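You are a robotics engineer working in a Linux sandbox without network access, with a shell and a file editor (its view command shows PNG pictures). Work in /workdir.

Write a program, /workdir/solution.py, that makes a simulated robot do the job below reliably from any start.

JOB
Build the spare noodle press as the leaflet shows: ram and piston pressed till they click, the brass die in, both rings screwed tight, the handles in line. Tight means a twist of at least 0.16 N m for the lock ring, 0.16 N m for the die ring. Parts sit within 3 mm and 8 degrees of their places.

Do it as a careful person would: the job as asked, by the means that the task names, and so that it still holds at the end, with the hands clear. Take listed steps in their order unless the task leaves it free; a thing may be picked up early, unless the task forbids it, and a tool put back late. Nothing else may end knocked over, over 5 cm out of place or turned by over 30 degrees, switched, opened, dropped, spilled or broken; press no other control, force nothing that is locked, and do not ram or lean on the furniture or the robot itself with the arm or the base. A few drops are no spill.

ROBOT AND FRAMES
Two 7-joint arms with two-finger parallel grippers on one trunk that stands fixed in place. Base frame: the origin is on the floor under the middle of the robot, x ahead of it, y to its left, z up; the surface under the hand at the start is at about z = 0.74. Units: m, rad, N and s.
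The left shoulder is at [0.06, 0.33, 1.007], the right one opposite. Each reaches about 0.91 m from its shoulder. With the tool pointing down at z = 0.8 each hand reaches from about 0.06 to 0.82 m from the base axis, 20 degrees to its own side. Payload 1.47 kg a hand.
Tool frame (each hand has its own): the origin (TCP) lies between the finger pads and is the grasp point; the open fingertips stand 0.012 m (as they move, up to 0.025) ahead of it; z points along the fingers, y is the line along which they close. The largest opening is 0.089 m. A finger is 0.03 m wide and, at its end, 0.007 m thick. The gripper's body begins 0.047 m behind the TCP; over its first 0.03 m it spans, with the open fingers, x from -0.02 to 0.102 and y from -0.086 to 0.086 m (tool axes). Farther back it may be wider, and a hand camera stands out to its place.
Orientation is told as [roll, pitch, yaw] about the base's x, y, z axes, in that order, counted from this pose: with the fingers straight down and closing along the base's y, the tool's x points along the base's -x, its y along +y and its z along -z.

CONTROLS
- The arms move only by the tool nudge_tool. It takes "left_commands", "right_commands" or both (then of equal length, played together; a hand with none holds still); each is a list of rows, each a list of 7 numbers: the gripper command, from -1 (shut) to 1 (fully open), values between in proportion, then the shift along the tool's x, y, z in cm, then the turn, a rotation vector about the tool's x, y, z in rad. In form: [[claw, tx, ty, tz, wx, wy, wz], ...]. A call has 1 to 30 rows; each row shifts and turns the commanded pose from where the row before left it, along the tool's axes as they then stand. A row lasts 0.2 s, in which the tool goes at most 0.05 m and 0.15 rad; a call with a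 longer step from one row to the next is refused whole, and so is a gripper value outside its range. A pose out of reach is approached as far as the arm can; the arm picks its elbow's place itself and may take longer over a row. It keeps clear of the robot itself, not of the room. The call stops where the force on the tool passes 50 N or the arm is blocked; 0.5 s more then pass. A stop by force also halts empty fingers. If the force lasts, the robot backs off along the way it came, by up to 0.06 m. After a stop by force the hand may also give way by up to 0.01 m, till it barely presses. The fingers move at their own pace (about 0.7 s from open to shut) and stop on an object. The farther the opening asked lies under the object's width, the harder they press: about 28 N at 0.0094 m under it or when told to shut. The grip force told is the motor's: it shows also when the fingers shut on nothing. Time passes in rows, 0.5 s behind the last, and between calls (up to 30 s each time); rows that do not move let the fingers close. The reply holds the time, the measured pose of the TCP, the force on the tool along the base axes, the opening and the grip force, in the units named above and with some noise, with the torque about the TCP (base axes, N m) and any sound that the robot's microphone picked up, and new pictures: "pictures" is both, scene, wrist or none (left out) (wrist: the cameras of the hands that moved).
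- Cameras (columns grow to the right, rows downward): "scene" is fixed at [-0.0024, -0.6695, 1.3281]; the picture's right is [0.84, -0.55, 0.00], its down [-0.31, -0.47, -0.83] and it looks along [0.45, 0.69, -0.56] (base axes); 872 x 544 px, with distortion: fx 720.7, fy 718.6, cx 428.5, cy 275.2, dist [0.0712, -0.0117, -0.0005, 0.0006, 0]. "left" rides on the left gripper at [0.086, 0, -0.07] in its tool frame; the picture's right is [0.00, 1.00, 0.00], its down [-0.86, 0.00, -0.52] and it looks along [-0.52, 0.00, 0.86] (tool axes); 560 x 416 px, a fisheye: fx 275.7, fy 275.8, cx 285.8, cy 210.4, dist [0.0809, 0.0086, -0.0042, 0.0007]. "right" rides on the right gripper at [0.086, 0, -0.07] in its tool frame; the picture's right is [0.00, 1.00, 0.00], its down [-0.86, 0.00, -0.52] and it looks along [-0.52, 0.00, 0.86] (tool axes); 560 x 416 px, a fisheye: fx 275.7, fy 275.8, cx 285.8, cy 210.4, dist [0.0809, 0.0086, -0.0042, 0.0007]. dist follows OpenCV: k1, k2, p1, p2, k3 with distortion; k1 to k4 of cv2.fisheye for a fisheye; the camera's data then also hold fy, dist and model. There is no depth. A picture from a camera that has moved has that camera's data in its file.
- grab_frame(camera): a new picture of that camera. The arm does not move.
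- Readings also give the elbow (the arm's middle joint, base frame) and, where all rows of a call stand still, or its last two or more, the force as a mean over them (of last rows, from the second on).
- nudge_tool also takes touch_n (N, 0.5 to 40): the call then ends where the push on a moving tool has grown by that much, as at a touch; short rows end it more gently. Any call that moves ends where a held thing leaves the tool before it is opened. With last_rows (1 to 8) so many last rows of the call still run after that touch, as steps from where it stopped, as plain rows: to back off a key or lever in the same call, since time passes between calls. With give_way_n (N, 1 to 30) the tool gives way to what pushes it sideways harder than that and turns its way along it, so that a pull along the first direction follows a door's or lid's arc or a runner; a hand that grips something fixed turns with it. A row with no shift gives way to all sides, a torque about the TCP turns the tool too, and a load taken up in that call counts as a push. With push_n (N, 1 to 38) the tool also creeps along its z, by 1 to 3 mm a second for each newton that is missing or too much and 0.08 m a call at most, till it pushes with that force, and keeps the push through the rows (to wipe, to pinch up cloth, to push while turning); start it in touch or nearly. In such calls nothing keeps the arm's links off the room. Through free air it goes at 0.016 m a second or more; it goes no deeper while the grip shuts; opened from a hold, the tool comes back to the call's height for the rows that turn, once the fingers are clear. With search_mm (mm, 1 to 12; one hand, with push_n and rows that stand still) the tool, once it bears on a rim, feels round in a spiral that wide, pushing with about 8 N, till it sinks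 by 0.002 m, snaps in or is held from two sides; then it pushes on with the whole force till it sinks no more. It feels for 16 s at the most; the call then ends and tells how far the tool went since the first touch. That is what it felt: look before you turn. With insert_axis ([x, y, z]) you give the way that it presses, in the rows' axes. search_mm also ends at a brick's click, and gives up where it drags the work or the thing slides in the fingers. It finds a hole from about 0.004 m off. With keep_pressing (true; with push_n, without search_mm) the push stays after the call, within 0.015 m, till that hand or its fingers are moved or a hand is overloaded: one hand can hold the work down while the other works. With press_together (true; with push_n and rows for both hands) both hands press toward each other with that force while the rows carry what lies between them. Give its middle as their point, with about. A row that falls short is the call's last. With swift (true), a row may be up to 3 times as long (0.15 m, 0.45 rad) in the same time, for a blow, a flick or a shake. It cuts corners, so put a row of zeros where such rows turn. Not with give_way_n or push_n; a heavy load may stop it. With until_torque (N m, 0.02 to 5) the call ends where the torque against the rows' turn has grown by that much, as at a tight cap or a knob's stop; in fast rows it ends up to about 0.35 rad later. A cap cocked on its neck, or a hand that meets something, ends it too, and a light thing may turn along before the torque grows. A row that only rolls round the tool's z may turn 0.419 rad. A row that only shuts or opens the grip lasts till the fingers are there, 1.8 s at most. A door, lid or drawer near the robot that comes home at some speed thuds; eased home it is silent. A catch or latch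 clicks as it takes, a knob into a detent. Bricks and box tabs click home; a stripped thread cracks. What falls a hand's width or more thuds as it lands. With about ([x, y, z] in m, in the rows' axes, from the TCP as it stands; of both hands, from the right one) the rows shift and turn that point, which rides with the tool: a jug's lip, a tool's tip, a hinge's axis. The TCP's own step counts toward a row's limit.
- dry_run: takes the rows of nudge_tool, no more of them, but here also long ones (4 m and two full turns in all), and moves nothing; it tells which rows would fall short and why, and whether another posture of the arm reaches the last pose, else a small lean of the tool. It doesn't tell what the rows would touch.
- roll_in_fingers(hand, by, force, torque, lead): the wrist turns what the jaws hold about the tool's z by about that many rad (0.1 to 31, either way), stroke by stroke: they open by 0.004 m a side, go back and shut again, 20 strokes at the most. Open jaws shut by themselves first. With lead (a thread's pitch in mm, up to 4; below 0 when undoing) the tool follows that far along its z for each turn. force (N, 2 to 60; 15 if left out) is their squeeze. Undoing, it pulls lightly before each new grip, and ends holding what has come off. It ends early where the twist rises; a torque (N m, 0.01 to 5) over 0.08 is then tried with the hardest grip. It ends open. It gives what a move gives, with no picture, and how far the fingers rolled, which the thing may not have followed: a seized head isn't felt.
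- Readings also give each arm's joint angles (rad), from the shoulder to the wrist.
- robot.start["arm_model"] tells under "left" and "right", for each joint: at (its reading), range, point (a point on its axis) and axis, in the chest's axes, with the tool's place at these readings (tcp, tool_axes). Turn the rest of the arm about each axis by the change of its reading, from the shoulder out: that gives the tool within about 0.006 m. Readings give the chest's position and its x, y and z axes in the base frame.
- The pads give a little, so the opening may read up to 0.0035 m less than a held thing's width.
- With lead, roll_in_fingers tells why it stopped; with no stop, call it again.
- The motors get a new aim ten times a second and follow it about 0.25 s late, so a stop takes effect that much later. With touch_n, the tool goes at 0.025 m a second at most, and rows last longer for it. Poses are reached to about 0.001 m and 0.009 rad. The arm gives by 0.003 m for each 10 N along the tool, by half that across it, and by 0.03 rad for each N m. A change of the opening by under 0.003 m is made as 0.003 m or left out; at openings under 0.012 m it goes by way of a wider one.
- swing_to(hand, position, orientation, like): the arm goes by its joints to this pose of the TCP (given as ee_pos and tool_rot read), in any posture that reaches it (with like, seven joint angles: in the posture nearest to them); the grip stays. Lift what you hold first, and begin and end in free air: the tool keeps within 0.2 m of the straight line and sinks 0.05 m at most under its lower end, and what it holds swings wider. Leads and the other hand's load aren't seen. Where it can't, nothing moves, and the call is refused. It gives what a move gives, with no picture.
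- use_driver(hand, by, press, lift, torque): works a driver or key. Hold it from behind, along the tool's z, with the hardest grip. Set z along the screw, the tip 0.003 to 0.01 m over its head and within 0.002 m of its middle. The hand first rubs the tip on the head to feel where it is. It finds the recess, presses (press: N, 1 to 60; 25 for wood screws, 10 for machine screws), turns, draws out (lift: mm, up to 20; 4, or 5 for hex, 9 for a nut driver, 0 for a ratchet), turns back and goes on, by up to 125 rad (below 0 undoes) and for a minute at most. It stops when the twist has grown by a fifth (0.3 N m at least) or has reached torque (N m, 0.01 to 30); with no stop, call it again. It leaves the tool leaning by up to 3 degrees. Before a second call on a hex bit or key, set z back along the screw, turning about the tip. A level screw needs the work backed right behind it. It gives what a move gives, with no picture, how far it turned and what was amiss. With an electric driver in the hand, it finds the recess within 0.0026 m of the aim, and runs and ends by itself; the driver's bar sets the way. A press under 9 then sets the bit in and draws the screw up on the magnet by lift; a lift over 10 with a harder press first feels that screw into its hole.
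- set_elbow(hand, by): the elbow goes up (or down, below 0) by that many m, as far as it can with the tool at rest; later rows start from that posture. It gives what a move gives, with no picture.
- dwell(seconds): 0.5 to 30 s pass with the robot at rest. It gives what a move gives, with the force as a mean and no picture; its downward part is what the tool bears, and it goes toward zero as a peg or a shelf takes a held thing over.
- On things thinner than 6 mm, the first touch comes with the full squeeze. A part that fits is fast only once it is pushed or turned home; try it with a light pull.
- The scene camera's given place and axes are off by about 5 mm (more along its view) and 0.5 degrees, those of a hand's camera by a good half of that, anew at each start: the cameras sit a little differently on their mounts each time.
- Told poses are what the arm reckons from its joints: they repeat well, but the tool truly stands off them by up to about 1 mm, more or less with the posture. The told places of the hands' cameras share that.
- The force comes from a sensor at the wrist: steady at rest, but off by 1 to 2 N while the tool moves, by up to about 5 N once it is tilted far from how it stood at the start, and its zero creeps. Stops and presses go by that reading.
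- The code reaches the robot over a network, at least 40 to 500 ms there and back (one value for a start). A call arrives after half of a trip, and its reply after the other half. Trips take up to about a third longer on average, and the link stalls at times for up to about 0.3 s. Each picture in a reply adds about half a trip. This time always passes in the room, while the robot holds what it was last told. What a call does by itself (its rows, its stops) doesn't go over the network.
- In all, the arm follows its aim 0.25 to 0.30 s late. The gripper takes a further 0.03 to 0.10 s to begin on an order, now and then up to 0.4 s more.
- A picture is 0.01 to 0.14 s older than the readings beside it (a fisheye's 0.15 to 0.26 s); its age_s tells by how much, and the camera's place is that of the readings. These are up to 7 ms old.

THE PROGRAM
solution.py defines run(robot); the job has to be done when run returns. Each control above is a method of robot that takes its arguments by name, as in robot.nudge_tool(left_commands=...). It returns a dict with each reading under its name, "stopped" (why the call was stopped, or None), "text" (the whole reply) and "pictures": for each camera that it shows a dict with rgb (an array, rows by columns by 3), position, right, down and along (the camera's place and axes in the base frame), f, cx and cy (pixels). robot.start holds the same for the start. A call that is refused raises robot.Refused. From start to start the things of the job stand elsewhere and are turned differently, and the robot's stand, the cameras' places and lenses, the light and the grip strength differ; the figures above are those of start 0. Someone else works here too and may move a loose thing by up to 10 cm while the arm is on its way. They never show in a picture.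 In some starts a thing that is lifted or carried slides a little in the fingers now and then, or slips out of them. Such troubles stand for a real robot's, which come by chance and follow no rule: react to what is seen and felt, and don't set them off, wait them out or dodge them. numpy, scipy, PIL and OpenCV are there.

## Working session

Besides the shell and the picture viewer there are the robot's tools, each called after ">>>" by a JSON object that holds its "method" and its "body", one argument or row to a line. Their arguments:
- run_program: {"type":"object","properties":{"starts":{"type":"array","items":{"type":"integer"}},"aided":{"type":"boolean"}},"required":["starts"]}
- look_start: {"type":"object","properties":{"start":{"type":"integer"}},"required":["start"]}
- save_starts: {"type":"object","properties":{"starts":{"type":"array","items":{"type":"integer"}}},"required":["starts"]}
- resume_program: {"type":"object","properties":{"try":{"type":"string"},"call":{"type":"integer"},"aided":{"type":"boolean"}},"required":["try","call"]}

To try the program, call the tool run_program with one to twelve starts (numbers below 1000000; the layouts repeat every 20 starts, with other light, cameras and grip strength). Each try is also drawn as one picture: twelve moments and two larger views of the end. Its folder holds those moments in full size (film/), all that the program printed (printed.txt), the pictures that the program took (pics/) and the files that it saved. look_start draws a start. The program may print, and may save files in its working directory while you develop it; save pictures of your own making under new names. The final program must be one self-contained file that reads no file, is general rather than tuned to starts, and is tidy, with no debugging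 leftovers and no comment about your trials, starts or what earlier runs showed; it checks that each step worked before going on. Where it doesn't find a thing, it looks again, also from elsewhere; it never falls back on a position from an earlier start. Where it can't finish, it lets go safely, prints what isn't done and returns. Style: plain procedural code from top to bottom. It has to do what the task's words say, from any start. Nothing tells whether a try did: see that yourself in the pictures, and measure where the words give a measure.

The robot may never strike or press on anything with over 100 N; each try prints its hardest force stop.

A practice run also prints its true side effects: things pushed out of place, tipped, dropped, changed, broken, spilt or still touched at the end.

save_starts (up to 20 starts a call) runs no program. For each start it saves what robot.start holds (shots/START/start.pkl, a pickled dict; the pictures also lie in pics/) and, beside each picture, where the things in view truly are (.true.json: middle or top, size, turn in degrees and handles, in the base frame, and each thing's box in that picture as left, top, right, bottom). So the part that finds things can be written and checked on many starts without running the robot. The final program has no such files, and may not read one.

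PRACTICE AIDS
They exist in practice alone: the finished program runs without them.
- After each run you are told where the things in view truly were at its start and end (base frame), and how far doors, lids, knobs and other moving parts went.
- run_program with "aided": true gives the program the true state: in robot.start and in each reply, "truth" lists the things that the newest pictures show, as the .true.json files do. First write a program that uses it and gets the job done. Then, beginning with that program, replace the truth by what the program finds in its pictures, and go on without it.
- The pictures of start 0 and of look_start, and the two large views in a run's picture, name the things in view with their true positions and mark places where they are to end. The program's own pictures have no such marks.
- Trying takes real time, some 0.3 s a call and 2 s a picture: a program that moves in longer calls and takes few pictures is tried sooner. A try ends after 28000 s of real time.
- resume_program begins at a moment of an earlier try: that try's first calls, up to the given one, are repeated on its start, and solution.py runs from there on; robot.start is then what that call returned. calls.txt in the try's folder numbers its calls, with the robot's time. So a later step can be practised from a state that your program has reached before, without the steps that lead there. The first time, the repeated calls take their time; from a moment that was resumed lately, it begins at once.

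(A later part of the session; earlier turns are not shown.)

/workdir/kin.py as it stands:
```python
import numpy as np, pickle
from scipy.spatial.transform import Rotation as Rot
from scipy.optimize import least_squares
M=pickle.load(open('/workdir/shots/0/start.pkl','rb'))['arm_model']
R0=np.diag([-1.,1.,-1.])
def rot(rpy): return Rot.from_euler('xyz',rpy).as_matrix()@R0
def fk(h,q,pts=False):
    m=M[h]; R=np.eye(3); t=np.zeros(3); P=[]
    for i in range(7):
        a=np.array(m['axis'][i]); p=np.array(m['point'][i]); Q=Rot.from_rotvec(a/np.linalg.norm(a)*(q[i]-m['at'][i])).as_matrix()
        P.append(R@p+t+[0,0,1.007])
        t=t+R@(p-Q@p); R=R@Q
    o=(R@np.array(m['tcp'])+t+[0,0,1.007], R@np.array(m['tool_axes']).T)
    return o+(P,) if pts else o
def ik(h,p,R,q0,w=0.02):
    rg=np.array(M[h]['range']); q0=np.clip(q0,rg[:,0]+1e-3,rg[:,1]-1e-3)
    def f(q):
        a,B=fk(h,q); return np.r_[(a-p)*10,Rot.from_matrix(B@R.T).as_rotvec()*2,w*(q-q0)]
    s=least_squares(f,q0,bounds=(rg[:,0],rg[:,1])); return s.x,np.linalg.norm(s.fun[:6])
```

View /tmp/m.png

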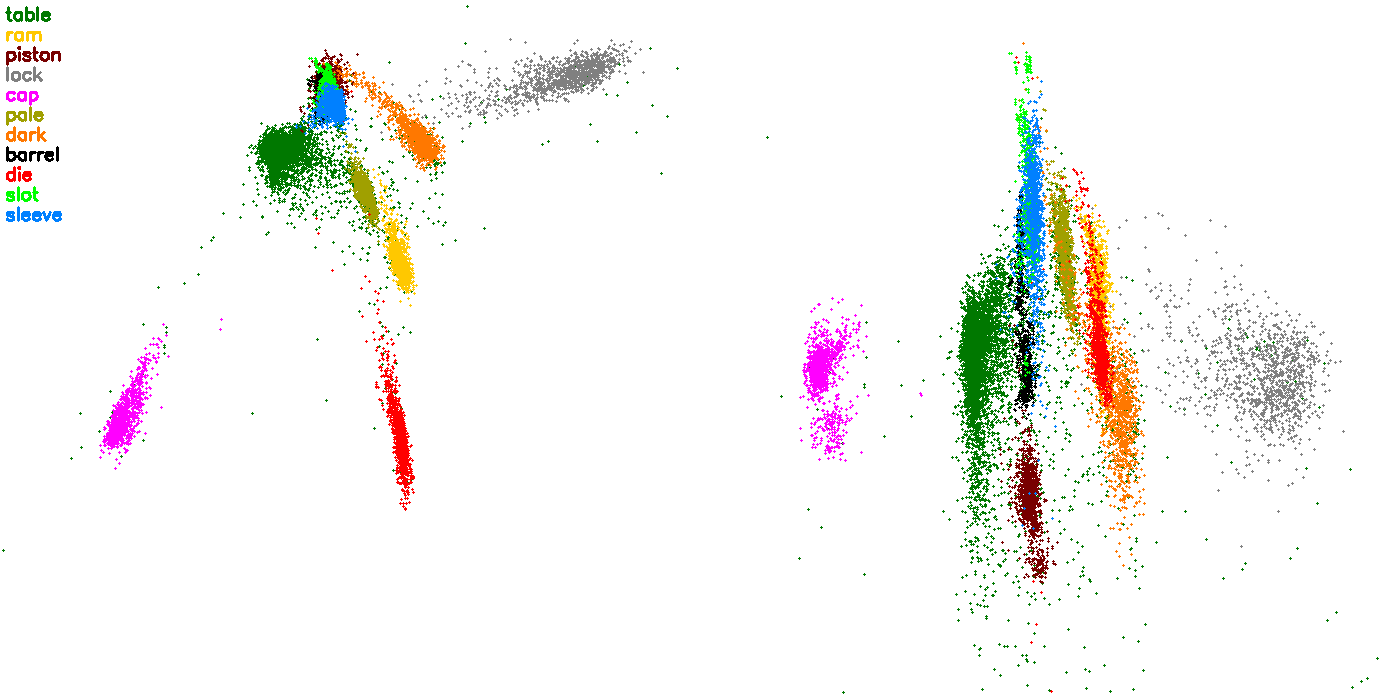

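```bash
cd /workdir/dev && cat > p1_head.py <<'E'
"""Builds the noodle press of the leaflet with two arms.

The hand cameras survey the table and calibrate themselves on its pattern. Each
part is then looked at closely, picked up, measured in the fingers, set on the
press by feel and checked. One hand holds the handles while the other screws.

A pose is a pair (position, rotation matrix) in the base frame. A part's pose has
its origin in the middle of its foot, z along its axis and x along a handle.
"""
from types import SimpleNamespace

import cv2
import numpy as np
from scipy.optimize import least_squares
from scipy.spatial.transform import Rotation

TABLE = 0.74
UP = np.array([0.0, 0.0, 1.0])
SIDE = {'left': 1, 'right': -1}
OTHER = {'left': 'right', 'right': 'left'}
TOOL_DOWN = np.diag([-1.0, 1.0, -1.0])
FULL_OPENING = 0.089

# radius and height; width between the fingers; height of the TCP over the foot when
# gripped; height of the foot over the table when it meets the press and when it is home
PARTS = {
    'pale': dict(radius=0.034, height=0.018, width=0.066, grip=0.025, meets=0.0, home=0.0),
    'ram': dict(radius=0.014, height=0.100, width=0.028, grip=0.096, meets=0.018, home=0.006),
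    'piston': dict(radius=0.015, height=0.016, width=0.030, grip=0.028, meets=0.106, home=0.098),
    'barrel': dict(radius=0.026, height=0.104, width=0.037, grip=0.102, meets=0.114, home=0.018),
    'dark': dict(radius=0.034, height=0.018, width=0.066, grip=0.025, meets=0.122, home=0.024),
    'sleeve': dict(radius=0.023, height=0.038, width=0.046, grip=0.043, meets=0.122, home=0.042),
    'lock': dict(radius=0.0245, height=0.016, width=0.049, grip=0.026, meets=0.122, home=0.080),
    'die': dict(radius=0.019, height=0.015, width=0.038, grip=0.028, meets=0.122, home=0.116),
    'cap': dict(radius=0.024, height=0.022, width=0.048, grip=0.030, meets=0.131, home=0.112),
}
HANDLES = ('pale', 'dark')
HANDLE_SHAPE = ([0.0, 0.02, 0.03, 0.057, 0.085, 0.13], [0.034, 0.030, 0.026, 0.017, 0.014, 0.013])


class Mishap(Exception):
    """A step did not go as planned."""


def spin(vector):
    return Rotation.from_rotvec(vector).as_matrix()


def turn_between(rot_from, rot_to):
    return Rotation.from_matrix(rot_to @ rot_from.T).as_rotvec()


def wrap(angle):
    return (angle + np.pi) % (2 * np.pi) - np.pi


def bearing(vector):
    return np.arctan2(vector[1], vector[0])


def level(angle):
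    return np.array([np.cos(angle), np.sin(angle), 0.0])


def at_height(pos, z):
    return np.array([pos[0], pos[1], z])


def apart(a, b):
    return np.hypot(a[0] - b[0], a[1] - b[1])


def upright(axis):
    """The least turn that makes this axis vertical."""
    normal = np.cross(axis, UP)
    return spin(normal / (np.linalg.norm(normal) + 1e-12) * np.arccos(np.clip(axis[2], -1, 1)))


def tool_rot(camera_side, pitch=0.0, roll=0.0):
    """Fingers down with the camera at this bearing, then leant about the tool's y and x."""
    return spin(UP * (camera_side + np.pi)) @ TOOL_DOWN @ spin([0, pitch, 0]) @ spin([roll, 0, 0])


def camera_side(rot):
    return bearing(rot[:, 1]) + np.pi / 2

E
cat > p2_motion.py <<'E'

# ---------------------------------------------------------------- moving the arms

def measured(w, hand):
    rot = Rotation.from_euler('xyz', w.reply[hand + '_tool_rot']).as_matrix() @ TOOL_DOWN
    return np.array(w.reply[hand + '_ee_pos']), rot


def play(w, hand, poses, **options):
    """Takes the tool through these poses, a row each. Returns why it stopped, or None."""
    for first in range(0, len(poses), 30):
        pos, rot = w.aim[hand]
        rows = []
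        for next_pos, next_rot in poses[first:first + 30]:
            row = [w.claw[hand], *(100 * rot.T @ (next_pos - pos)), *(rot.T @ turn_between(rot, next_rot))]
            rows.append([float(value) for value in row])
            pos, rot = next_pos, next_rot
        w.reply = w.robot.nudge_tool(**{hand + '_commands': rows}, **options)
        w.aim[hand] = (pos, rot)
        if w.reply['stopped'] or 'push_n' in options:
            w.aim[hand] = measured(w, hand)
        if w.reply['stopped']:
            return w.reply['stopped']
    return None


def line(start, goal, step=0.04, swivel=0.0):
    """Poses from start to goal; swivel is the share of the turn that is about the vertical."""
    rest = turn_between(start[1], spin(-swivel * UP) @ goal[1])
    count = max(np.linalg.norm(goal[0] - start[0]) / step, (abs(swivel) + np.linalg.norm(rest)) / 0.14)
    count = max(1, int(np.ceil(count - 1e-6)))
    return [(start[0] + t * (goal[0] - start[0]), spin(t * swivel * UP) @ spin(t * rest) @ start[1])
            for t in np.arange(1, count + 1) / count]


def move(w, hand, pos, rot=None, step=0.04, **options):
    goal = (np.array(pos, float), w.aim[hand][1] if rot is None else rot)
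    return play(w, hand, line(w.aim[hand], goal, step), **options)


def rise(w, hand, height, step=0.03):
    move(w, hand, w.aim[hand][0] + height * UP, step=step)


def swing(w, hand, pos, rot, like=None):
    angles = Rotation.from_matrix(rot @ TOOL_DOWN).as_euler('xyz')
    w.reply = w.robot.swing_to(hand=hand, position=[float(v) for v in pos], orientation=[float(v) for v in angles],
                               like=list(w.reply[hand + '_joint angles'] if like is None else like))
    w.aim[hand] = (np.array(pos, float), rot)


def settle(w, hand):
    """In free air, removes the error that stops and pushes leave between aim and tool."""
    pos, rot = measured(w, hand)
    aim_pos, aim_rot = w.aim[hand]
    if np.linalg.norm(pos - aim_pos) > 0.02:
        w.aim[hand] = (pos, rot)
        raise Mishap(f'the {hand} arm fell short')
    if np.linalg.norm(pos - aim_pos) > 0.0009 or np.linalg.norm(turn_between(rot, aim_rot)) > 0.01:
        swing(w, hand, aim_pos, aim_rot)


def set_fingers(w, hand, opening):
    """Sets the opening (0 shuts with full force) and returns the gap that results."""
    w.claw[hand] = float(np.clip(2 * opening / FULL_OPENING - 1, -1, 1))
    play(w, hand, [w.aim[hand]])
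    return w.reply[hand + '_finger_gap']


def shoulder(hand):
    return np.array([0.06, 0.33 * SIDE[hand], 1.007])


def stretch(hand, pos, rot):
    """Distance from the shoulder to the wrist; the arm is straight at 0.725."""
    return np.linalg.norm(pos - 0.247 * rot[:, 2] - shoulder(hand))


def wrist_twist(hand, pos, rot):
    """How far the camera is turned from pointing away from the shoulder."""
    return wrap(camera_side(rot) - bearing(pos - shoulder(hand)))


def best_swivel(w, hand, pos, rot):
    """The turn about the vertical to this pose that keeps the last joint in its range."""
    now_pos, now_rot = w.aim[hand]
    joint = w.reply[hand + '_joint angles'][6]
    arm_turn = bearing(pos - shoulder(hand)) - bearing(now_pos - shoulder(hand))
    least = wrap(camera_side(rot) - camera_side(now_rot))
    return min(least + 2 * np.pi * np.arange(-1, 2), key=lambda a: abs(joint + SIDE[hand] * (a - arm_turn)))


# ---------------------------------------------------------------- keeping clear of things

def hand_spheres(opening):
    """The hand as rows of x, y, z and radius in the tool frame."""
    half = opening / 2
    side = [(0.009, half + 0.004, 0.016, 0.006), (-0.009, half + 0.004, 0.016, 0.006),
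            (0, half + 0.006, -0.008, 0.015), (0, half + 0.022, -0.06, 0.022), (0, 0.03, -0.12, 0.045)]
    middle = [(0, 0, -0.075, 0.028), (0, 0, -0.19, 0.055), (0, 0, -0.25, 0.07),
              (0.086, 0, -0.072, 0.024), (0.05, 0, -0.11, 0.02)]
    return np.array(side + [(x, -y, z, r) for x, y, z, r in side] + middle)


def part_spheres(name, pose):
    """A part as rows of x, y, z and radius in the frame that its pose is given in."""
    part = PARTS[name]
    if name in HANDLES:
        along = np.linspace(-0.12, 0.12, 17)
        points = np.outer(along, [1, 0, 0]) + part['height'] / 2 * UP
        radii = np.interp(abs(along), *HANDLE_SHAPE)
    else:
        inset = min(0.01, part['height'] / 2)
        points = np.outer(np.linspace(inset, part['height'] - inset, 5), UP)
        radii = np.full(5, part['radius'])
    return np.c_[pose[0] + points @ pose[1].T, radii]


def posts(w, without=()):
    """Everything on the table as upright posts: rows of x, y, top and radius."""
    rows = [w.scenery]
    for name, pose in w.parts.items():
        if name not in without and name not in w.held:
            spheres = part_spheres(name, pose)
            standing = abs(pose[1][2, 2]) > 0.7
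            spheres[:, 2] += min(0.01, PARTS[name]['height'] / 2) if standing else PARTS[name]['radius']
            rows.append(spheres)
    return np.vstack(rows)


def clearance(spheres, poses, obstacles):
    """The least distance between the spheres, carried through these poses, and the posts."""
    least = 0.1
    for pos, rot in poses:
        centres = pos + spheres[:, :3] @ rot.T
        near = obstacles[np.hypot(*(obstacles[:, :2] - pos[:2]).T) < 0.3]
        if len(near):
            beside = np.linalg.norm(centres[:, None, :2] - near[:, :2], axis=2) - near[:, 3]
            above = centres[:, None, 2] - near[:, 2]
            gaps = np.where(above > 0, np.hypot(np.maximum(beside, 0), above), beside)
            least = min(least, (gaps - spheres[:, 3:]).min())
    return least


def load_of(w, hand):
    return next((name for name, (holder, _) in w.held.items() if holder == hand), None)


def travel(w, hand, pos, rot, opening=None):
    """Goes up, across and down to this pose, no higher than the things in the way ask for."""
    start, start_rot = w.aim[hand]
    pos = np.array(pos, float)
    spheres = hand_spheres(max(w.reply[hand + '_finger_gap'], opening or 0))
    name = load_of(w, hand)
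    if name:
        spheres = np.vstack([spheres, part_spheres(name, w.held[name][1])])
    obstacles = posts(w)
    swivel = best_swivel(w, hand, pos, rot)
    half_rot = spin(swivel / 2 * UP) @ start_rot
    routes = []
    for extra in np.arange(0, 0.16, 0.03):
        z = max(start[2], pos[2]) + extra
        first, last = (at_height(start, z), start_rot), (at_height(pos, z), rot)
        for back in (0.0, 0.08, 0.16):
            via = ((first[0] + last[0]) / 2 - [back, 0, 0], half_rot)
            across = line(first, via, swivel=swivel / 2) + line(via, last, swivel=swivel / 2)
            room = clearance(spheres, across, obstacles)
            too_far = max(0, max(stretch(hand, *pose) for pose in across) - 0.715) + max(0, 0.25 - via[0][0])
            routes.append((min(room, 0.02) - 0.02 * (extra + 2 * back) - too_far, first, across))
            if room >= 0.02:
                break
        if routes[-1][0] > 0.0199 - 0.02 * extra:
            break
    _, first, across = max(routes, key=lambda route: route[0])
    if first[0][2] > start[2] + 0.002 and move(w, hand, first[0]):
        raise Mishap(f'the {hand} hand was stopped on its way up')
    if opening is not None:
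        w.claw[hand] = 2 * opening / FULL_OPENING - 1
    if play(w, hand, across) or (first[0][2] > pos[2] + 0.002 and move(w, hand, pos)):
        raise Mishap(f'the {hand} hand was stopped on its way')
    w.aim[hand] = (pos, rot)
    settle(w, hand)


def park(w, hand):
    pos = np.array([0.32, 0.46 * SIDE[hand], 1.02])
    if np.linalg.norm(w.aim[hand][0] - pos) > 0.02:
        travel(w, hand, pos, tool_rot(-1.7 * SIDE[hand]), FULL_OPENING)

E
cat > p3_truth.py <<'E'

import pickle
NAMES={'pale wooden handle':'pale','dark wooden handle':'dark','pipe barrel':'barrel','ribbed sleeve':'sleeve','brass noodle die':'die','wooden ram':'ram','piston head':'piston','lock ring':'lock','die ring':'cap','slotted ribbon die':'slot','leaflet':'leaflet'}
np.set_printoptions(precision=4,suppress=True,linewidth=200)
LOG=[]
def look(w, hand, tag=''):
    play(w, hand, [w.aim[hand]], pictures='wrist')
    T={NAMES.get(t['name'],t['name']):t for t in w.reply['truth']}
    LOG.append(dict(tag=tag,hand=hand,pos=measured(w,hand)[0],R=measured(w,hand)[1],pic=w.reply['pictures'][hand],truth=T,gap=w.reply[hand+'_finger_gap'],held=dict(w.held),time=w.reply['time']))
    return T
def tpose(n,t):
    c=np.array(t['centre']); R=spin(UP*np.radians(t['yaw']))
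    if t['tilt']>60 and t['tilt']<120: R=R@spin([np.pi/2,0,0])
    elif t['tilt']>=120: R=R@spin([np.pi,0,0])
    return c-R[:,2]*PARTS[n]['height']/2,R
def survey(w):
    T={}
    for hand,s in SIDE.items():
        rise(w,hand,max(0,1.04-w.aim[hand][0][2]))
    park(w,'right')
    for hand,s in SIDE.items():
        for x,y,z,a in [(0.58,0.0,1.04,180),(0.58,0.24,1.04,200),(0.36,0.24,1.04,200),(0.36,0.0,1.04,180)]:
            travel(w,hand,[x,s*y,z],tool_rot(s*np.radians(a+20))); T.update(look(w,hand,'survey'))
        park(w,hand)
    rows=[]
    for n,t in T.items():
        if n in PARTS:
            if n not in w.built: w.parts[n]=tpose(n,t)
        elif n=='leaflet':
            a=np.radians(t['yaw']); u=level(a); v=level(a+np.pi/2)
            for i in np.linspace(-.2,.2,21):
                for j in np.linspace(-.0865,.0865,10):
                    p=np.array(t['centre'])+i*u+j*v; rows.append([p[0],p[1],min(1.005,TABLE+1.73*(j+.1065)),0.012])
        elif 'size' in t and 'centre' in t: rows.append([*t['centre'][:2],t['foot_top_z'][1],t['size'][0]/2])
    w.scenery=np.array(rows).reshape(-1,4)
    print('survey',list(T))
def find_part(w,hand,name):
    T=look(w,hand,'find '+name)
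    if name not in T: return None
    p=tpose(name,T[name])
    if apart(p[0],w.parts[name][0])>0.004: print('TROUBLE moved',name,w.parts[name][0],T[name])
    return p
def in_tool(w,hand,pose):
    pos,rot=measured(w,hand); return rot.T@(pose[0]-pos),rot.T@pose[1]
def measure_both(w,hand,name,tag='both'):
    T=look(w,hand,tag+' '+name)
    if name not in T: print('TROUBLE not seen',name,w.reply[hand+'_finger_gap']); raise Mishap('lost')
    t=T[name]; pos,rot=measured(w,hand); old=w.held[name][1]
    c=rot.T@(np.array(t['centre'])-pos); d=c-old[0]-old[1][:,2]*PARTS[name]['height']/2
    tilt=np.degrees(np.arccos((rot@old[1][:,2])[2]))
    if np.linalg.norm(d)>0.0018 or abs(t['tilt']-tilt)>1.5: print('TROUBLE slid',tag,name,d*1000,t['tilt'],round(tilt),t['centre'],w.reply[hand+'_finger_gap'])
    if np.linalg.norm(d)>0.03: raise Mishap('dropped')
    if tag=='both': w.held[name]=(hand,(old[0]+d,old[1]))
    last=w.built[-1] if w.built else None
    if last and tag=='both':
        if last not in T: print('target not seen'); return
        c=np.array(T[last]['centre'])
        if apart(c,w.parts['pale'][0])>0.004: print('TROUBLE press moved',w.parts['pale'][0],c)
        for n in w.built: w.parts[n]=(at_height(c,w.parts[n][0][2]),w.parts[n][1])
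def state(w,tag):
    r=w.robot.grab_frame(camera='scene'); A=w.parts['pale'][0]
    print('     ',tag,' '.join('%s %s/%.0f/%d'%(NAMES.get(t['name'],t['name']),[round(1000*v) for v in t['centre']],t['yaw'],t['tilt']) for t in r['truth'] if apart(t.get('centre',[9,9]),A)<0.04))
def show(w,h,tag=''):
    r=w.reply; print('  ',tag,'t',r['time'],h[0],r[h+'_ee_pos'],'F',r[h+'_contact_force'],'T',r[h+'_torque'],'gap',r[h+'_finger_gap'],r[h+'_grasp_force'],'q7',r[h+'_joint angles'][6],(r['stopped'] or '')[:70],' | '.join(l for l in r['text'].split('\n') if not l.startswith(('time','left_','right_','chest','left joints','right joints','stopped in row')))[:250])
E
cat > p4_job.py <<'E'

# ---------------------------------------------------------------- picking up

def pose_merit(hand, pos, rot, spheres, obstacles):
    """Rates a hand pose by its room, the arm's stretch and the wrist's twist."""
    reach = max(stretch(hand, pos, rot), stretch(hand, pos + 0.12 * UP, rot))
    lean = np.arccos(np.clip(-rot[2, 2], -1, 1))
    room = clearance(spheres, [(pos, rot)], obstacles)
    return (min(room, 0.025) + 4 * min(room - 0.004, 0) - 0.02 * reach - 0.1 * max(0, reach - 0.66)
            - 5 * max(0, reach - 0.705) - 0.03 * lean - 0.01 * max(0, abs(wrist_twist(hand, pos, rot)) - 2.0))


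def grasp_pose(name, pose, rot):
    """Where the TCP goes to take this part with the tool turned so."""
    foot, axis = pose[0], pose[1][:, 2]
    if abs(axis[2]) < 0.7:
        return at_height(foot + 0.028 * axis, TABLE + 0.028 + 0.03 * abs(rot[2, 1]))
    pads = (foot[2] + PARTS[name]['grip'] - 0.018) * UP + at_height(foot, 0)
    return pads - 0.018 * rot[:, 2] + 0.012 * abs(rot[2, 0]) * UP


def plan_grasp(w, name):
    """Chooses the hand, the tool's turn and the opening for a part."""
    pose = w.parts[name]
    leans = [(0, 0), (0.2, 0), (-0.2, 0), (0.35, 0), (-0.35, 0)]
    if name in HANDLES:
        sides = bearing(pose[1][:, 0]) + np.array([0, np.pi])
    elif abs(pose[1][2, 2]) < 0.7:
        sides = [bearing(-pose[1][:, 2])]
        leans += [(0, 0.2), (0, -0.2)]
    else:
        sides = np.radians(np.arange(0, 360, 15))
    opening = min(FULL_OPENING, PARTS[name]['width'] + 0.022)
    spheres, obstacles = hand_spheres(opening), posts(w, without=[name])
    options = []
    for hand in SIDE:
        for side in sides:
            for lean in leans:
                rot = tool_rot(side, *lean)
                options.append((pose_merit(hand, grasp_pose(name, pose, rot), rot, spheres, obstacles), hand, rot))
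    merit, hand, rot = max(options, key=lambda option: option[0])
    print('plan', name, hand, 'merit %.3f room %.3f stretch %.3f twist %.2f lean %.2f' % (merit, clearance(spheres, [(grasp_pose(name, pose, rot), rot)], obstacles), stretch(hand, grasp_pose(name, pose, rot), rot), wrist_twist(hand, pose[0], rot), np.arccos(np.clip(-rot[2, 2], -1, 1))))  # DBG
    return hand, rot, opening


def pick_up(w, name):
    """Takes a part off the table and returns the hand that holds it."""
    for _ in range(4):
        hand, rot, opening = plan_grasp(w, name)
        park(w, OTHER[hand])
        travel(w, hand, grasp_pose(name, w.parts[name], rot) + 0.09 * UP, rot, opening)
        before, seen = w.parts[name], find_part(w, hand, name)
        if seen is None:
            raise Mishap(f'the {name} is not where it was')
        w.parts[name] = seen
        if apart(seen[0], before[0]) < 0.008:
            break
    pos = grasp_pose(name, seen, rot)
    move(w, hand, pos + 0.05 * UP, rot)
    if move(w, hand, pos, step=0.005, touch_n=6):
        show(w, hand, 'TROUBLE descent')
        raise Mishap(f'the fingers met something over the {name}')
    find_part(w, hand, name)
    gap = set_fingers(w, hand, 0)
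    show(w, hand, 'shut')
    if abs(gap - PARTS[name]['width']) > 0.004:
        raise Mishap(f'the fingers missed the {name}')
    w.held[name] = (hand, in_tool(w, hand, seen))
    measure_both(w, hand, name, 'gripped')
    rise(w, hand, 0.07, step=0.015)
    measure_both(w, hand, name, 'lifted')
    return hand


def holding_pose(w, name, foot, side):
    """The tool pose, with the camera at this bearing, that holds the part upright with its foot here."""
    hand, (offset, turn) = w.held[name]
    rot = upright(tool_rot(side) @ turn[:, 2]) @ tool_rot(side)
    return foot - rot @ offset, rot


def hand_over(w, giver, name):
    """Turns a part that was lying upright and lets the other hand take it from above."""
    taker, s = OTHER[giver], SIDE[giver]
    travel(w, giver, [0.42, 0.15 * s, 0.97], tool_rot(-1.57 * s))
    offset, turn = w.held[name][1]
    rot = np.array([[0, s, 0], [0, 0, -s], [-1, 0, 0]], float)
    rot = upright(rot @ turn[:, 2]) @ rot
    foot = np.array([0.42, 0.0, 0.92])
    swing(w, giver, foot - rot @ offset, rot, like=np.array([0.1, 0.27, 0.13, 2.36, 1.76, 1.43, 0.5]) * MIRROR[giver])
    show(w, giver, 'presented'); print(w.reply[giver + '_joint angles'])
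    pos = foot + (PARTS[name]['grip'] + 0.006) * UP
    travel(w, taker, pos + 0.06 * UP, tool_rot(np.pi), 0.06)
    look(w, taker, 'handover ' + name)
    move(w, taker, pos, step=0.01)
    gap = set_fingers(w, taker, 0)
    show(w, taker, 'taken')
    set_fingers(w, giver, 0.06)
    move(w, giver, w.aim[giver][0] - 0.1 * rot[:, 2])
    del w.held[name]
    if abs(gap - PARTS[name]['width']) < 0.004:
        w.held[name] = (taker, in_tool(w, taker, (foot, np.eye(3))))
    swing(w, giver, [0.36, 0.3 * s, 1.0], tool_rot(-1.57 * s), like=np.array([0, 0, 0, 2, 0, 1.2, -1.5]) * MIRROR[giver])
    if name not in w.held:
        raise Mishap('the hand-over failed')
    measure_both(w, taker, name, 'taken')
    park(w, giver)
    return taker


MIRROR = {'left': np.ones(7), 'right': np.ones(7)}


# ---------------------------------------------------------------- the place to build

def holder_pose(centre, direction):
    rot = tool_rot(direction, pitch=-0.44)
    return at_height(centre + 0.112 * level(direction), TABLE + 0.032), rot


def plan_holder(centre, direction, obstacles):
    """The best hand and end to hold the handles by: merit, hand, bearing of that end."""
    options = []
    for hand in SIDE:
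        for end in (direction, direction + np.pi):
            pos, rot = holder_pose(centre, end)
            own_side = np.cos(end - bearing(shoulder(hand) - centre))
            merit = clearance(hand_spheres(0.07), [(pos, rot), (pos - 0.08 * rot[:, 2], rot)], obstacles)
            options.append((min(merit, 0.02) - 0.05 * max(0, 0.6 - own_side) + 0.002 * own_side, hand, end))
    return max(options)


def site_merit(centre, direction, obstacles, fixed):
    pose = (centre, spin(direction * UP))
    body = part_spheres('pale', pose)
    room = clearance(body - [*centre, 0], [(centre, np.eye(3))], obstacles)
    sweep = clearance(np.array([[0, 0, 0.15, 0.0], [0, 0, 0.22, 0.0]]) + [0, 0, 0, 0.11], [(centre, np.eye(3))], fixed)
    reach = max(apart(centre, shoulder(hand)) for hand in SIDE)
    return min(room, 0.025), sweep, reach, plan_holder(centre, direction, fixed)[0]


def choose_site(w):
    """Moves the pale handle to where both arms can work on it, unless it lies well already."""
    pose = w.parts['pale']
    obstacles = posts(w, without=['pale'])
    room, sweep, reach, hold = site_merit(pose[0], bearing(pose[1][:, 0]), obstacles, w.scenery)
    print('site', room, sweep, reach, hold)
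    if sweep > 0.01 and reach < 0.6 and hold > 0.012:
        return
    options = []
    for x in np.arange(0.36, 0.52, 0.02):
        for y in np.arange(-0.12, 0.121, 0.02):
            for direction in np.radians(np.arange(0, 180, 15)):
                centre = np.array([x, y, TABLE])
                if x - 0.13 * abs(np.cos(direction)) < 0.33:
                    continue
                room, sweep, reach, hold = site_merit(centre, direction, obstacles, w.scenery)
                fingers = clearance(hand_spheres(0.085), [(centre + 0.025 * UP, tool_rot(direction))], obstacles)
                options.append((room + min(fingers, 0.015) + min(sweep, 0.02) + hold - 0.03 * reach - max(0, reach - 0.58), centre, direction))
    merit, centre, direction = max(options, key=lambda option: option[0])
    print('new site', merit, centre, direction)
    hand = pick_up(w, 'pale')
    side = min((direction, direction + np.pi), key=lambda side: abs(wrist_twist(hand, centre, tool_rot(side))))
    pos, rot = holding_pose(w, 'pale', centre, side)
    travel(w, hand, pos + 0.05 * UP, rot)
    measure_both(w, hand, 'pale')
    move(w, hand, pos - 0.006 * UP, step=0.004, touch_n=3)
    show(w, hand, 'set down')
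    set_fingers(w, hand, FULL_OPENING)
    del w.held['pale']
    w.parts['pale'] = (centre, spin(direction * UP))
    rise(w, hand, 0.09)
    w.parts['pale'] = find_part(w, hand, 'pale')


# ---------------------------------------------------------------- putting parts on

def foot_height(w, name):
    hand, (offset, _) = w.held[name]
    pos, rot = measured(w, hand)
    return (pos + rot @ offset)[2] - TABLE


def lower(w, name, goal, force=3):
    hand = w.held[name][0]
    for _ in range(4):
        before = foot_height(w, name)
        stopped = move(w, hand, w.aim[hand][0] + (goal - before) * UP, step=0.004, touch_n=force)
        show(w, hand, 'lower %s foot %.4f' % (name, foot_height(w, name)))
        if not stopped or before - foot_height(w, name) < 0.0015:
            break
    return foot_height(w, name)


def put_on(w, name):
    hand = w.held[name][0]
    part = PARTS[name]
    centre, turn = w.parts['pale']
    if name == 'dark':
        sides = bearing(turn[:, 0]) + np.array([0, np.pi])
    else:
        sides = np.radians(np.arange(0, 360, 15))
    spheres, obstacles = hand_spheres(part['width'] + 0.015), posts(w, without=w.built)
    now = camera_side(w.aim[hand][1])
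    side = max(sides, key=lambda side: pose_merit(hand, *holding_pose(w, name, centre + part['home'] * UP, side), spheres, obstacles) - 0.001 * abs(wrap(side - now)))
    aside = 0.07 * level(side + np.pi / 2) if name == 'dark' else -0.025 * level(side)
    travel(w, hand, *holding_pose(w, name, centre + (part['meets'] + 0.03) * UP + aside, side))
    measure_both(w, hand, name)
    centre = w.parts['pale'][0]
    move(w, hand, *holding_pose(w, name, centre + (part['meets'] + 0.012) * UP, side), step=0.02)
    settle(w, hand)
    measure_both(w, hand, name, 'over')
    goal = {'dark': 0.052, 'lock': part['home'] + 0.004}.get(name, part['home'] - 0.003)
    foot = lower(w, name, goal)
    if name in ('ram', 'piston'):
        for _ in range(2):
            play(w, hand, [w.aim[hand]] * 8, push_n=20)
            show(w, hand, 'press foot %.4f' % foot_height(w, name))
            if 'heard' in w.reply['text']:
                break
        move(w, hand, w.aim[hand][0] + 0.004 * UP, step=0.002)
        show(w, hand, 'eased')
    set_fingers(w, hand, min(FULL_OPENING, part['width'] + 0.02))
    show(w, hand, 'released')
    del w.held[name]
    w.built.append(name)
    w.parts[name] = (centre + part['home'] * UP, turn)
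    move(w, hand, at_height(w.aim[hand][0], 0.93))
    T = look(w, hand, 'after ' + name)
    print('   after', [(n, T[n]['centre'], T[n]['tilt']) for n in w.built if n in T])
    if name in T and abs(T[name]['centre'][2] - TABLE - part['home'] - part['height'] / 2) > 0.008:
        raise Mishap('not home')


def screw(w, name, torque):
    centre, turn = w.parts['pale']
    _, holder, end = plan_holder(centre, bearing(turn[:, 0]), posts(w, without=w.built))
    hand = OTHER[holder]
    park(w, hand)
    pos, rot = holder_pose(centre, end)
    travel(w, holder, pos - 0.09 * rot[:, 2], rot, 0.07)
    look(w, holder, 'hold')
    move(w, holder, pos, step=0.005, touch_n=6)
    show(w, holder, 'holder')
    set_fingers(w, holder, 0)
    show(w, holder, 'holding')
    part = PARTS[name]
    pos = centre + (part['home'] + 0.006 + {'lock': 0.024, 'cap': 0.028}[name]) * UP
    outward = bearing(centre - shoulder(hand))
    travel(w, hand, at_height(pos, 0.94), tool_rot(outward + 1.5), part['width'] + 0.014)
    T = look(w, hand, 'screw ' + name)
    pos[:2] = T[name]['centre'][:2]
    move(w, hand, pos, step=0.005, touch_n=6)
    for _ in range(3):
        w.reply = w.robot.roll_in_fingers(hand=hand, by=20, force=20, torque=torque, lead=3)
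        show(w, hand, 'rolled'); show(w, holder, 'holder')
        if 'tight' in w.reply['text'] or 'twist' in w.reply['text']:
            break
    w.aim[hand] = measured(w, hand)
    w.claw[hand] = 2 * w.reply[hand + '_finger_gap'] / FULL_OPENING - 1
    move(w, hand, at_height(w.aim[hand][0], 0.94))
    T = look(w, hand, 'screwed ' + name)
    print('   after', [(n, T[n]['centre'], T[n]['yaw'], T[n]['tilt']) for n in w.built if n in T])
    park(w, hand)
    set_fingers(w, holder, 0.06)
    move(w, holder, w.aim[holder][0] - 0.09 * rot[:, 2], step=0.02)
    look(w, holder, 'unheld')


def run(robot):
    w = SimpleNamespace(robot=robot, reply=robot.start, aim={}, claw={}, parts={}, held={}, built=[],
                        scenery=np.zeros((0, 4)))
    for hand in SIDE:
        w.aim[hand], w.claw[hand] = measured(w, hand), 1.0
    try:
        survey(w)
        choose_site(w)
        w.built.append('pale')
        for name in list(PARTS)[1:]:
            hand = pick_up(w, name)
            if name == 'ram':
                hand_over(w, hand, name)
            put_on(w, name)
            if name in ('lock', 'cap'):
                screw(w, name, {'lock': 0.5, 'cap': 0.26}[name])
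        for hand in SIDE:
            park(w, hand)
        print('DONE')
    except Mishap as m:
        print('MISHAP', m)
    finally:
        pickle.dump(LOG, open('data.pkl', 'wb'))
E
cat p1_head.py p2_motion.py p3_truth.py p4_job.py > ../solution.py; python - <<'E'
import sys; sys.path.insert(0,'/workdir')
from kin import *
np.set_printoptions(precision=2,suppress=True)
for h,s in (('left',1),('right',-1)):
    rot=np.array([[0, s, 0], [0, 0, -s], [-1, 0, 0]], float); print(np.linalg.det(rot))
    print(h,ik(h,np.array([.42,.014*s,.95]),rot,np.array([0.1,0.27,0.13,2.36,1.76,1.43,0.5])))
E
```

```text
1.0
left (array([0.09, 0.19, 0.12, 2.47, 1.75, 1.45, 0.47]), np.float64(3.676809872253963e-05))
1.0
right (array([0.09, 0.19, 0.12, 2.47, 1.75, 1.45, 0.47]), np.float64(3.696359553551003e-05))
```

```bash
cd /workdir/dev && sed -i 's/ \* MIRROR\[giver\]//; /^MIRROR/d' p4_job.py && cat p1_head.py p2_motion.py p3_truth.py p4_job.py > ../solution.py
```

```text
(no output)
```

>>> {"method": "run_program", "body": {
  "starts": [40],
  "aided": true
}}

```text
start 40: the program ran to its end; ended at 572 s after 279 calls; force stops 0; side effects: none; picture: runs/019_start40/film.png
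truly, at the start (base frame, m): pale wooden handle middle [0.356, -0.057, 0.749], turned 173.0 degrees; pipe barrel middle [0.383, -0.202, 0.792], turned -29.0 degrees; dark wooden handle middle [0.255, 0.147, 0.749], turned 98.0 degrees; ribbed sleeve middle [0.562, -0.142, 0.759], turned -156.0 degrees; brass noodle die middle [0.268, -0.254, 0.747], turned -145.0 degrees; wooden ram middle [0.48, 0.257, 0.754], turned -130.0 degrees; piston head middle [0.569, 0.254, 0.748], turned -175.0 degrees; lock ring middle [0.554, -0.021, 0.748], turned -175.0 degrees; die ring middle [0.447, 0.066, 0.751], turned 157.0 degrees; slotted ribbon die middle [0.34, -0.32, 0.747], turned -60.0 degrees; leaflet middle [0.735, 0.068, 0.873], turned -93.0 degrees
truly, at the end (base frame, m): pale wooden handle middle [0.358, -0.059, 0.749], turned 173.0 degrees; pipe barrel middle [0.359, -0.058, 0.81], turned -2.0 degrees; dark wooden handle middle [0.359, -0.058, 0.773], turned 174.0 degrees; ribbed sleeve middle [0.359, -0.058, 0.801], turned -157.0 degrees; lock ring middle [0.359, -0.058, 0.828], turned -160.0 degrees; die ring middle [0.359, -0.058, 0.863], turned 88.0 degrees; pink mesh rack middle [0.335, -0.515, 0.75], turned -90.0 degrees; slotted ribbon die middle [0.34, -0.32, 0.747], turned -60.0 degrees; bamboo spacer middle [0.28, -0.7, 0.757], turned -90.0 degrees; pink mesh rack middle [0.535, -0.585, 0.75], turned -70.0 degrees; tower foot middle [0.43, -0.8, 0.796], turned -90.0 degrees
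('pale', [0.358, -0.059, 0.749], 0), ('ram', [0.358, -0.059, 0.796], 0), ('piston', [0.358, -0.059, 0.846], 0), ('barrel', [0.358, -0.059, 0.81], 0), ('dark', [0.358, -0.06, 0.773], 0), ('sleeve', [0.358, -0.059, 0.801], 0), ('lock', [0.358, -0.059, 0.828], 0), ('die', [0.358, -0.059, 0.863], 0)]
plan cap left merit 0.015 room 0.058 stretch 0.469 twist 0.60 lean 0.00
   shut t 454.0 l [0.4473, 0.066, 0.7699] F [0.7, 0.1, -0.1] T [-0.01, 0.1, 0.0] gap 0.048 27.9 q7 0.682  
   lower cap foot 0.1208 t 466.8 l [0.3589, -0.0593, 0.891] F [0.2, 0.4, -0.1] T [-0.03, 0.06, -0.01] gap 0.048 27.9 q7 0.974 stopped in row 8 (left hand): the force on the tool changed by as much 
   lower cap foot 0.1204 t 467.8 l [0.3589, -0.0592, 0.8906] F [0.3, 0.5, -0.4] T [-0.04, 0.08, 0.0] gap 0.048 27.4 q7 0.976 stopped in row 2 (left hand): the force on the tool changed by as much 
   released t 469.1 l [0.3585, -0.0582, 0.8908] F [0.7, 0.4, 0.0] T [-0.07, 0.11, 0.0] gap 0.068 0.0 q7 0.974  
   after [('pale', [0.358, -0.059, 0.749], 0), ('ram', [0.358, -0.059, 0.796], 0), ('piston', [0.358, -0.059, 0.846], 0), ('barrel', [0.358, -0.059, 0.81], 0), ('dark', [0.358, -0.059, 0.773], 0), ('sleeve', [0.358, -0.059, 0.801], 0), ('lock', [0.358, -0.059, 0.828], 0), ('die', [0.358, -0.059, 0.863], 0), ('cap', [0.357, -0.059, 0.869], 0)]
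   holder t 483.9 l [0.2472, -0.0457, 0.7727] F [0.1, 0.1, -0.1] T [-0.02, 0.0, -0.02] gap 0.0708 0.0 q7 -1.03  
   holding t 485.1 l [0.2473, -0.0455, 0.7723] F [0.6, 0.9, 1.2] T [-0.04, 0.03, -0.05] gap 0.0296 27.8 q7 -1.028  
   rolled t 554.7 r [0.3581, -0.0603, 0.8813] F [-0.2, -0.4, 0.0] T [0.07, -0.03, 0.0] gap 0.0708 0.1 q7 -0.255 the twist at the wrist rose to the torque asked for fingers rolled: 13.666 | strokes: 7 | stopped: the twist at the wrist rose to the torque asked for
   holder t 554.7 l [0.2472, -0.0455, 0.7723] F [0.7, -0.3, -0.4] T [-0.04, 0.06, -0.12] gap 0.0296 28.8 q7 -1.03 the twist at the wrist rose to the torque asked for fingers rolled: 13.666 | strokes: 7 | stopped: the twist at the wrist rose to the torque asked for
   after [('pale', [0.359, -0.059, 0.749], 173.0, 0), ('ram', [0.359, -0.059, 0.796], 66.0, 0), ('piston', [0.359, -0.059, 0.846], -177.0, 0), ('barrel', [0.359, -0.058, 0.81], -2.0, 0), ('dark', [0.359, -0.058, 0.773], 174.0, 0), ('sleeve', [0.359, -0.058, 0.801], -157.0, 0), ('lock', [0.359, -0.058, 0.828], -160.0, 0), ('die', [0.359, -0.059, 0.864], -142.0, 0), ('cap', [0.359, -0.058, 0.863], 88.0, 0)]
DONE
```

```bash
cd /workdir && cut -c1-260 runs/019_start40/printed.txt | sed 's/stopped in row.*//' | grep -v "after \[" | head -75
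```

```text
survey ['pale', 'barrel', 'dark', 'sleeve', 'die', 'ram', 'piston', 'lock', 'cap', 'leaflet', 'pink mesh rack', 'slot', 'bamboo spacer', 'tower foot']
site 0.025 0.1 0.4872217154438008 0.021399597292058512
plan ram left merit 0.016 room 0.026 stretch 0.446 twist -0.47 lean 0.00
   shut t 58.5 l [0.497, 0.2429, 0.7685] F [0.2, 0.1, 0.0] T [-0.02, 0.06, 0.02] gap 0.028 27.9 q7 -0.522  
   presented t 69.7 l [0.4198, 0.0136, 0.9475] F [0.3, 0.3, -0.1] T [0.02, 0.01, -0.04] gap 0.028 27.9 q7 0.468  
[0.129, 0.197, 0.082, 2.47, 1.747, 1.466, 0.468]
   taken t 77.7 r [0.4201, -0.0004, 1.0218] F [0.2, -0.7, 0.5] T [0.05, 0.06, 0.12] gap 0.0284 28.3 q7 -2.405  
solution.py:325: RuntimeWarning: invalid value encountered in arccos
  tilt=np.degrees(np.arccos((rot@old[1][:,2])[2]))
   lower ram foot 0.0154 t 94.2 r [0.3571, -0.0575, 0.8569] F [0.3, 0.0, 0.5] T [0.0, 0.04, 0.0] gap 0.0284 27.4 q7 -1.881 
   lower ram foot 0.0075 t 95.7 r [0.3567, -0.0571, 0.849] F [0.1, 0.1, 0.8] T [-0.02, 0.01, 0.01] gap 0.0284 27.7 q7 -1.88 
   lower ram foot 0.0075 t 96.8 r [0.3568, -0.0571, 0.849] F [0.2, -0.1, 0.7] T [-0.02, 0.06, 0.0] gap 0.0284 27.6 q7 -1.88 
   press foot 0.0038 t 99.0 r [0.3581, -0.0563, 0.8453] F [-2.6, -3.9, 18.9] T [-0.21, 0.21, -0.05] gap 0.0284 27.6 q7 -1.876  heard: snap
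   eased t 100.0 r [0.3577, -0.0566, 0.8452] F [-2.2, -2.5, 12.8] T [-0.06, 0.17, 0.0] gap 0.028 27.5 q7 -1.876  
   released t 101.5 r [0.3576, -0.0567, 0.8451] F [0.5, -0.3, 0.3] T [0.06, 0.06, 0.0] gap 0.048 0.0 q7 -1.876  
plan piston left merit 0.014 room 0.038 stretch 0.515 twist 0.93 lean 0.00
   shut t 122.2 l [0.5686, 0.2542, 0.7687] F [0.3, -0.1, -0.2] T [0.0, 0.04, 0.01] gap 0.0296 27.4 q7 1.011  
   lower piston foot 0.1061 t 135.1 l [0.3573, -0.0564, 0.874] F [-0.1, 0.0, 0.5] T [0.04, -0.01, -0.01] gap 0.0296 27.9 q7 1.78 
   lower piston foot 0.1058 t 136.2 l [0.3573, -0.0564, 0.8737] F [-0.1, 0.4, 0.8] T [0.03, 0.03, 0.0] gap 0.0296 27.7 q7 1.78 
   press foot 0.0962 t 138.4 l [0.3577, -0.0574, 0.8641] F [-4.1, 5.8, 18.6] T [0.23, 0.13, 0.05] gap 0.0292 27.8 q7 1.798  heard: snap
   eased t 139.4 l [0.3577, -0.0571, 0.864] F [-1.1, 2.7, 10.6] T [0.1, 0.15, -0.01] gap 0.0292 28.0 q7 1.798  
   released t 140.9 l [0.3576, -0.0569, 0.864] F [0.1, -0.3, -0.3] T [0.03, 0.03, -0.01] gap 0.0504 0.0 q7 1.798  
plan barrel right merit 0.017 room 0.074 stretch 0.357 twist -0.38 lean 0.00
   shut t 161.9 r [0.383, -0.2024, 0.8423] F [0.1, 0.0, 0.1] T [-0.01, 0.06, 0.0] gap 0.0376 28.0 q7 0.278  
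   lower barrel foot 0.0175 t 177.9 r [0.3582, -0.0567, 0.8603] F [-0.4, -0.1, 0.5] T [-0.03, -0.02, 0.0] gap 0.0376 28.3 q7 0.696 
   lower barrel foot 0.0175 t 179.0 r [0.3582, -0.0566, 0.8603] F [-0.4, 0.3, 0.4] T [-0.08, -0.01, 0.0] gap 0.0376 28.0 q7 0.696 
   released t 180.0 r [0.3582, -0.0566, 0.8602] F [0.2, 0.6, -0.1] T [-0.09, 0.04, 0.0] gap 0.0568 0.1 q7 0.696  
plan dark left merit 0.019 room 0.098 stretch 0.267 twist -0.68 lean 0.00
   shut t 200.0 l [0.2555, 0.1473, 0.7651] F [0.3, 0.1, 0.1] T [0.07, 0.03, -0.02] gap 0.066 27.7 q7 -0.738  
   lower dark foot 0.0523 t 216.9 l [0.3591, -0.057, 0.8177] F [0.1, -0.2, -0.9] T [0.01, 0.01, -0.01] gap 0.066 28.0 q7 0.923  
   released t 217.9 l [0.3591, -0.057, 0.8178] F [0.0, -0.1, 0.0] T [0.0, 0.01, -0.01] gap 0.0864 0.1 q7 0.923  
plan sleeve right merit 0.014 room 0.025 stretch 0.537 twist 2.00 lean 0.00
   shut t 238.7 r [0.562, -0.142, 0.783] F [0.3, 0.1, 0.4] T [-0.01, 0.04, 0.0] gap 0.046 27.6 q7 -2.084  
   lower sleeve foot 0.0414 t 254.6 r [0.3594, -0.0569, 0.8249] F [0.3, 0.5, 0.9] T [-0.06, 0.03, 0.0] gap 0.046 27.3 q7 -1.62 
   lower sleeve foot 0.0414 t 255.7 r [0.3593, -0.057, 0.8249] F [0.0, 0.0, 0.7] T [-0.03, 0.03, 0.0] gap 0.046 28.0 q7 -1.62 
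   released t 256.7 r [0.3593, -0.0569, 0.8249] F [0.1, 0.1, 0.2] T [-0.01, 0.02, 0.0] gap 0.066 0.0 q7 -1.62  
plan lock right merit 0.013 room 0.026 stretch 0.583 twist 0.23 lean 0.00
   shut t 270.0 r [0.5544, -0.0207, 0.7659] F [0.1, 0.4, 0.2] T [-0.05, 0.03, -0.01] gap 0.0488 27.3 q7 -0.288  
   lower lock foot 0.1201 t 281.7 r [0.3597, -0.0557, 0.8861] F [0.2, -0.3, 0.1] T [0.05, 0.04, 0.0] gap 0.0488 28.2 q7 -0.037 
   lower lock foot 0.1105 t 283.4 r [0.3592, -0.0562, 0.8765] F [-0.3, -0.3, -0.1] T [0.02, 0.01, -0.01] gap 0.0488 27.3 q7 -0.037 
   lower lock foot 0.1065 t 284.6 r [0.359, -0.0559, 0.8725] F [-0.7, -0.4, -1.4] T [0.04, -0.04, 0.0] gap 0.0488 27.9 q7 -0.037 
   lower lock foot 0.0977 t 286.1 r [0.3588, -0.0566, 0.8637] F [-0.3, -0.1, -0.6] T [-0.02, 0.01, -0.01] gap 0.0488 27.5 q7 -0.038 
   released t 287.4 r [0.3592, -0.0563, 0.8641] F [0.1, 0.1, 0.1] T [-0.01, 0.01, -0.01] gap 0.0688 0.1 q7 -0.038  
   holder t 306.6 l [0.2486, -0.0439, 0.7723] F [0.2, 0.2, 0.0] T [-0.03, 0.03, -0.01] gap 0.07 0.1 q7 -1.054  
   holding t 307.9 l [0.2486, -0.0438, 0.7725] F [0.5, 0.2, 0.1] T [0.0, 0.04, -0.02] gap 0.03 27.5 q7 -1.054  
   rolled t 389.7 r [0.3588, -0.0586, 0.8456] F [0.3, 0.0, 0.1] T [0.01, 0.04, -0.01] gap 0.0712 0.0 q7 0.641 the twist at the wrist rose to the torque asked for fingers rolled: 18.658 | strokes: 8 | stopped: the twist at the wrist rose to the torque asked for
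   holder t 389.7 l [0.2483, -0.0439, 0.7725] F [-0.4, 0.2, -0.2] T [-0.12, 0.09, -0.06] gap 0.03 27.9 q7 -1.052 the twist at the wrist rose to the torque asked for fingers rolled: 18.658 | strokes: 8 | stopped: the twist at the wrist rose to the torque asked 
plan die right merit 0.020 room 0.046 stretch 0.222 twist -0.35 lean 0.00
   shut t 418.2 r [0.2678, -0.254, 0.7678] F [0.1, -0.2, -0.2] T [0.03, 0.01, -0.01] gap 0.038 27.8 q7 0.22  
   lower die foot 0.1183 t 430.6 r [0.3585, -0.0592, 0.8857] F [0.0, -0.5, 0.6] T [0.1, 0.02, 0.0] gap 0.038 27.9 q7 0.668 
   lower die foot 0.1184 t 431.7 r [0.3583, -0.0594, 0.8858] F [0.0, -0.6, 0.8] T [0.09, 0.02, 0.0] gap 0.038 27.3 q7 0.667 
   released t 433.0 r [0.3582, -0.0594, 0.8858] F [0.1, -0.3, 0.0] T [0.07, 0.02, 0.0] gap 0.0576 0.0 q7 0.667  
plan cap left merit 0.015 room 0.058 stretch 0.469 twist 0.60 lean 0.00
   shut t 454.0 l [0.4473, 0.066, 0.7699] F [0.7, 0.1, -0.1] T [-0.01, 0.1, 0.0] gap 0.048 27.9 q7 0.682  
   lower cap foot 0.1208 t 466.8 l [0.3589, -0.0593, 0.891] F [0.2, 0.4, -0.1] T [-0.03, 0.06, -0.01] gap 0.048 27.9 q7 0.974 
   lower cap foot 0.1204 t 467.8 l [0.3589, -0.0592, 0.8906] F [0.3, 0.5, -0.4] T [-0.04, 0.08, 0.0] gap 0.048 27.4 q7 0.976 
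   released t 469.1 l [0.3585, -0.0582, 0.8908] F [0.7, 0.4, 0.0] T [-0.07, 0.11, 0.0] gap 0.068 0.0 q7 0.974  
   holder t 483.9 l [0.2472, -0.0457, 0.7727] F [0.1, 0.1, -0.1] T [-0.02, 0.0, -0.02] gap 0.0708 0.0 q7 -1.03  
   holding t 485.1 l [0.2473, -0.0455, 0.7723] F [0.6, 0.9, 1.2] T [-0.04, 0.03, -0.05] gap 0.0296 27.8 q7 -1.028  
   rolled t 554.7 r [0.3581, -0.0603, 0.8813] F [-0.2, -0.4, 0.0] T [0.07, -0.03, 0.0] gap 0.0708 0.1 q7 -0.255 the twist at the wrist rose to the torque asked for fingers rolled: 13.666 | strokes: 7 | stopped: the twist at the wrist rose to the torque asked f
   holder t 554.7 l [0.2472, -0.0455, 0.7723] F [0.7, -0.3, -0.4] T [-0.04, 0.06, -0.12] gap 0.0296 28.8 q7 -1.03 the twist at the wrist rose to the torque asked for fingers rolled: 13.666 | strokes: 7 | stopped: the twist at the wrist rose to the torque asked
DONE
```

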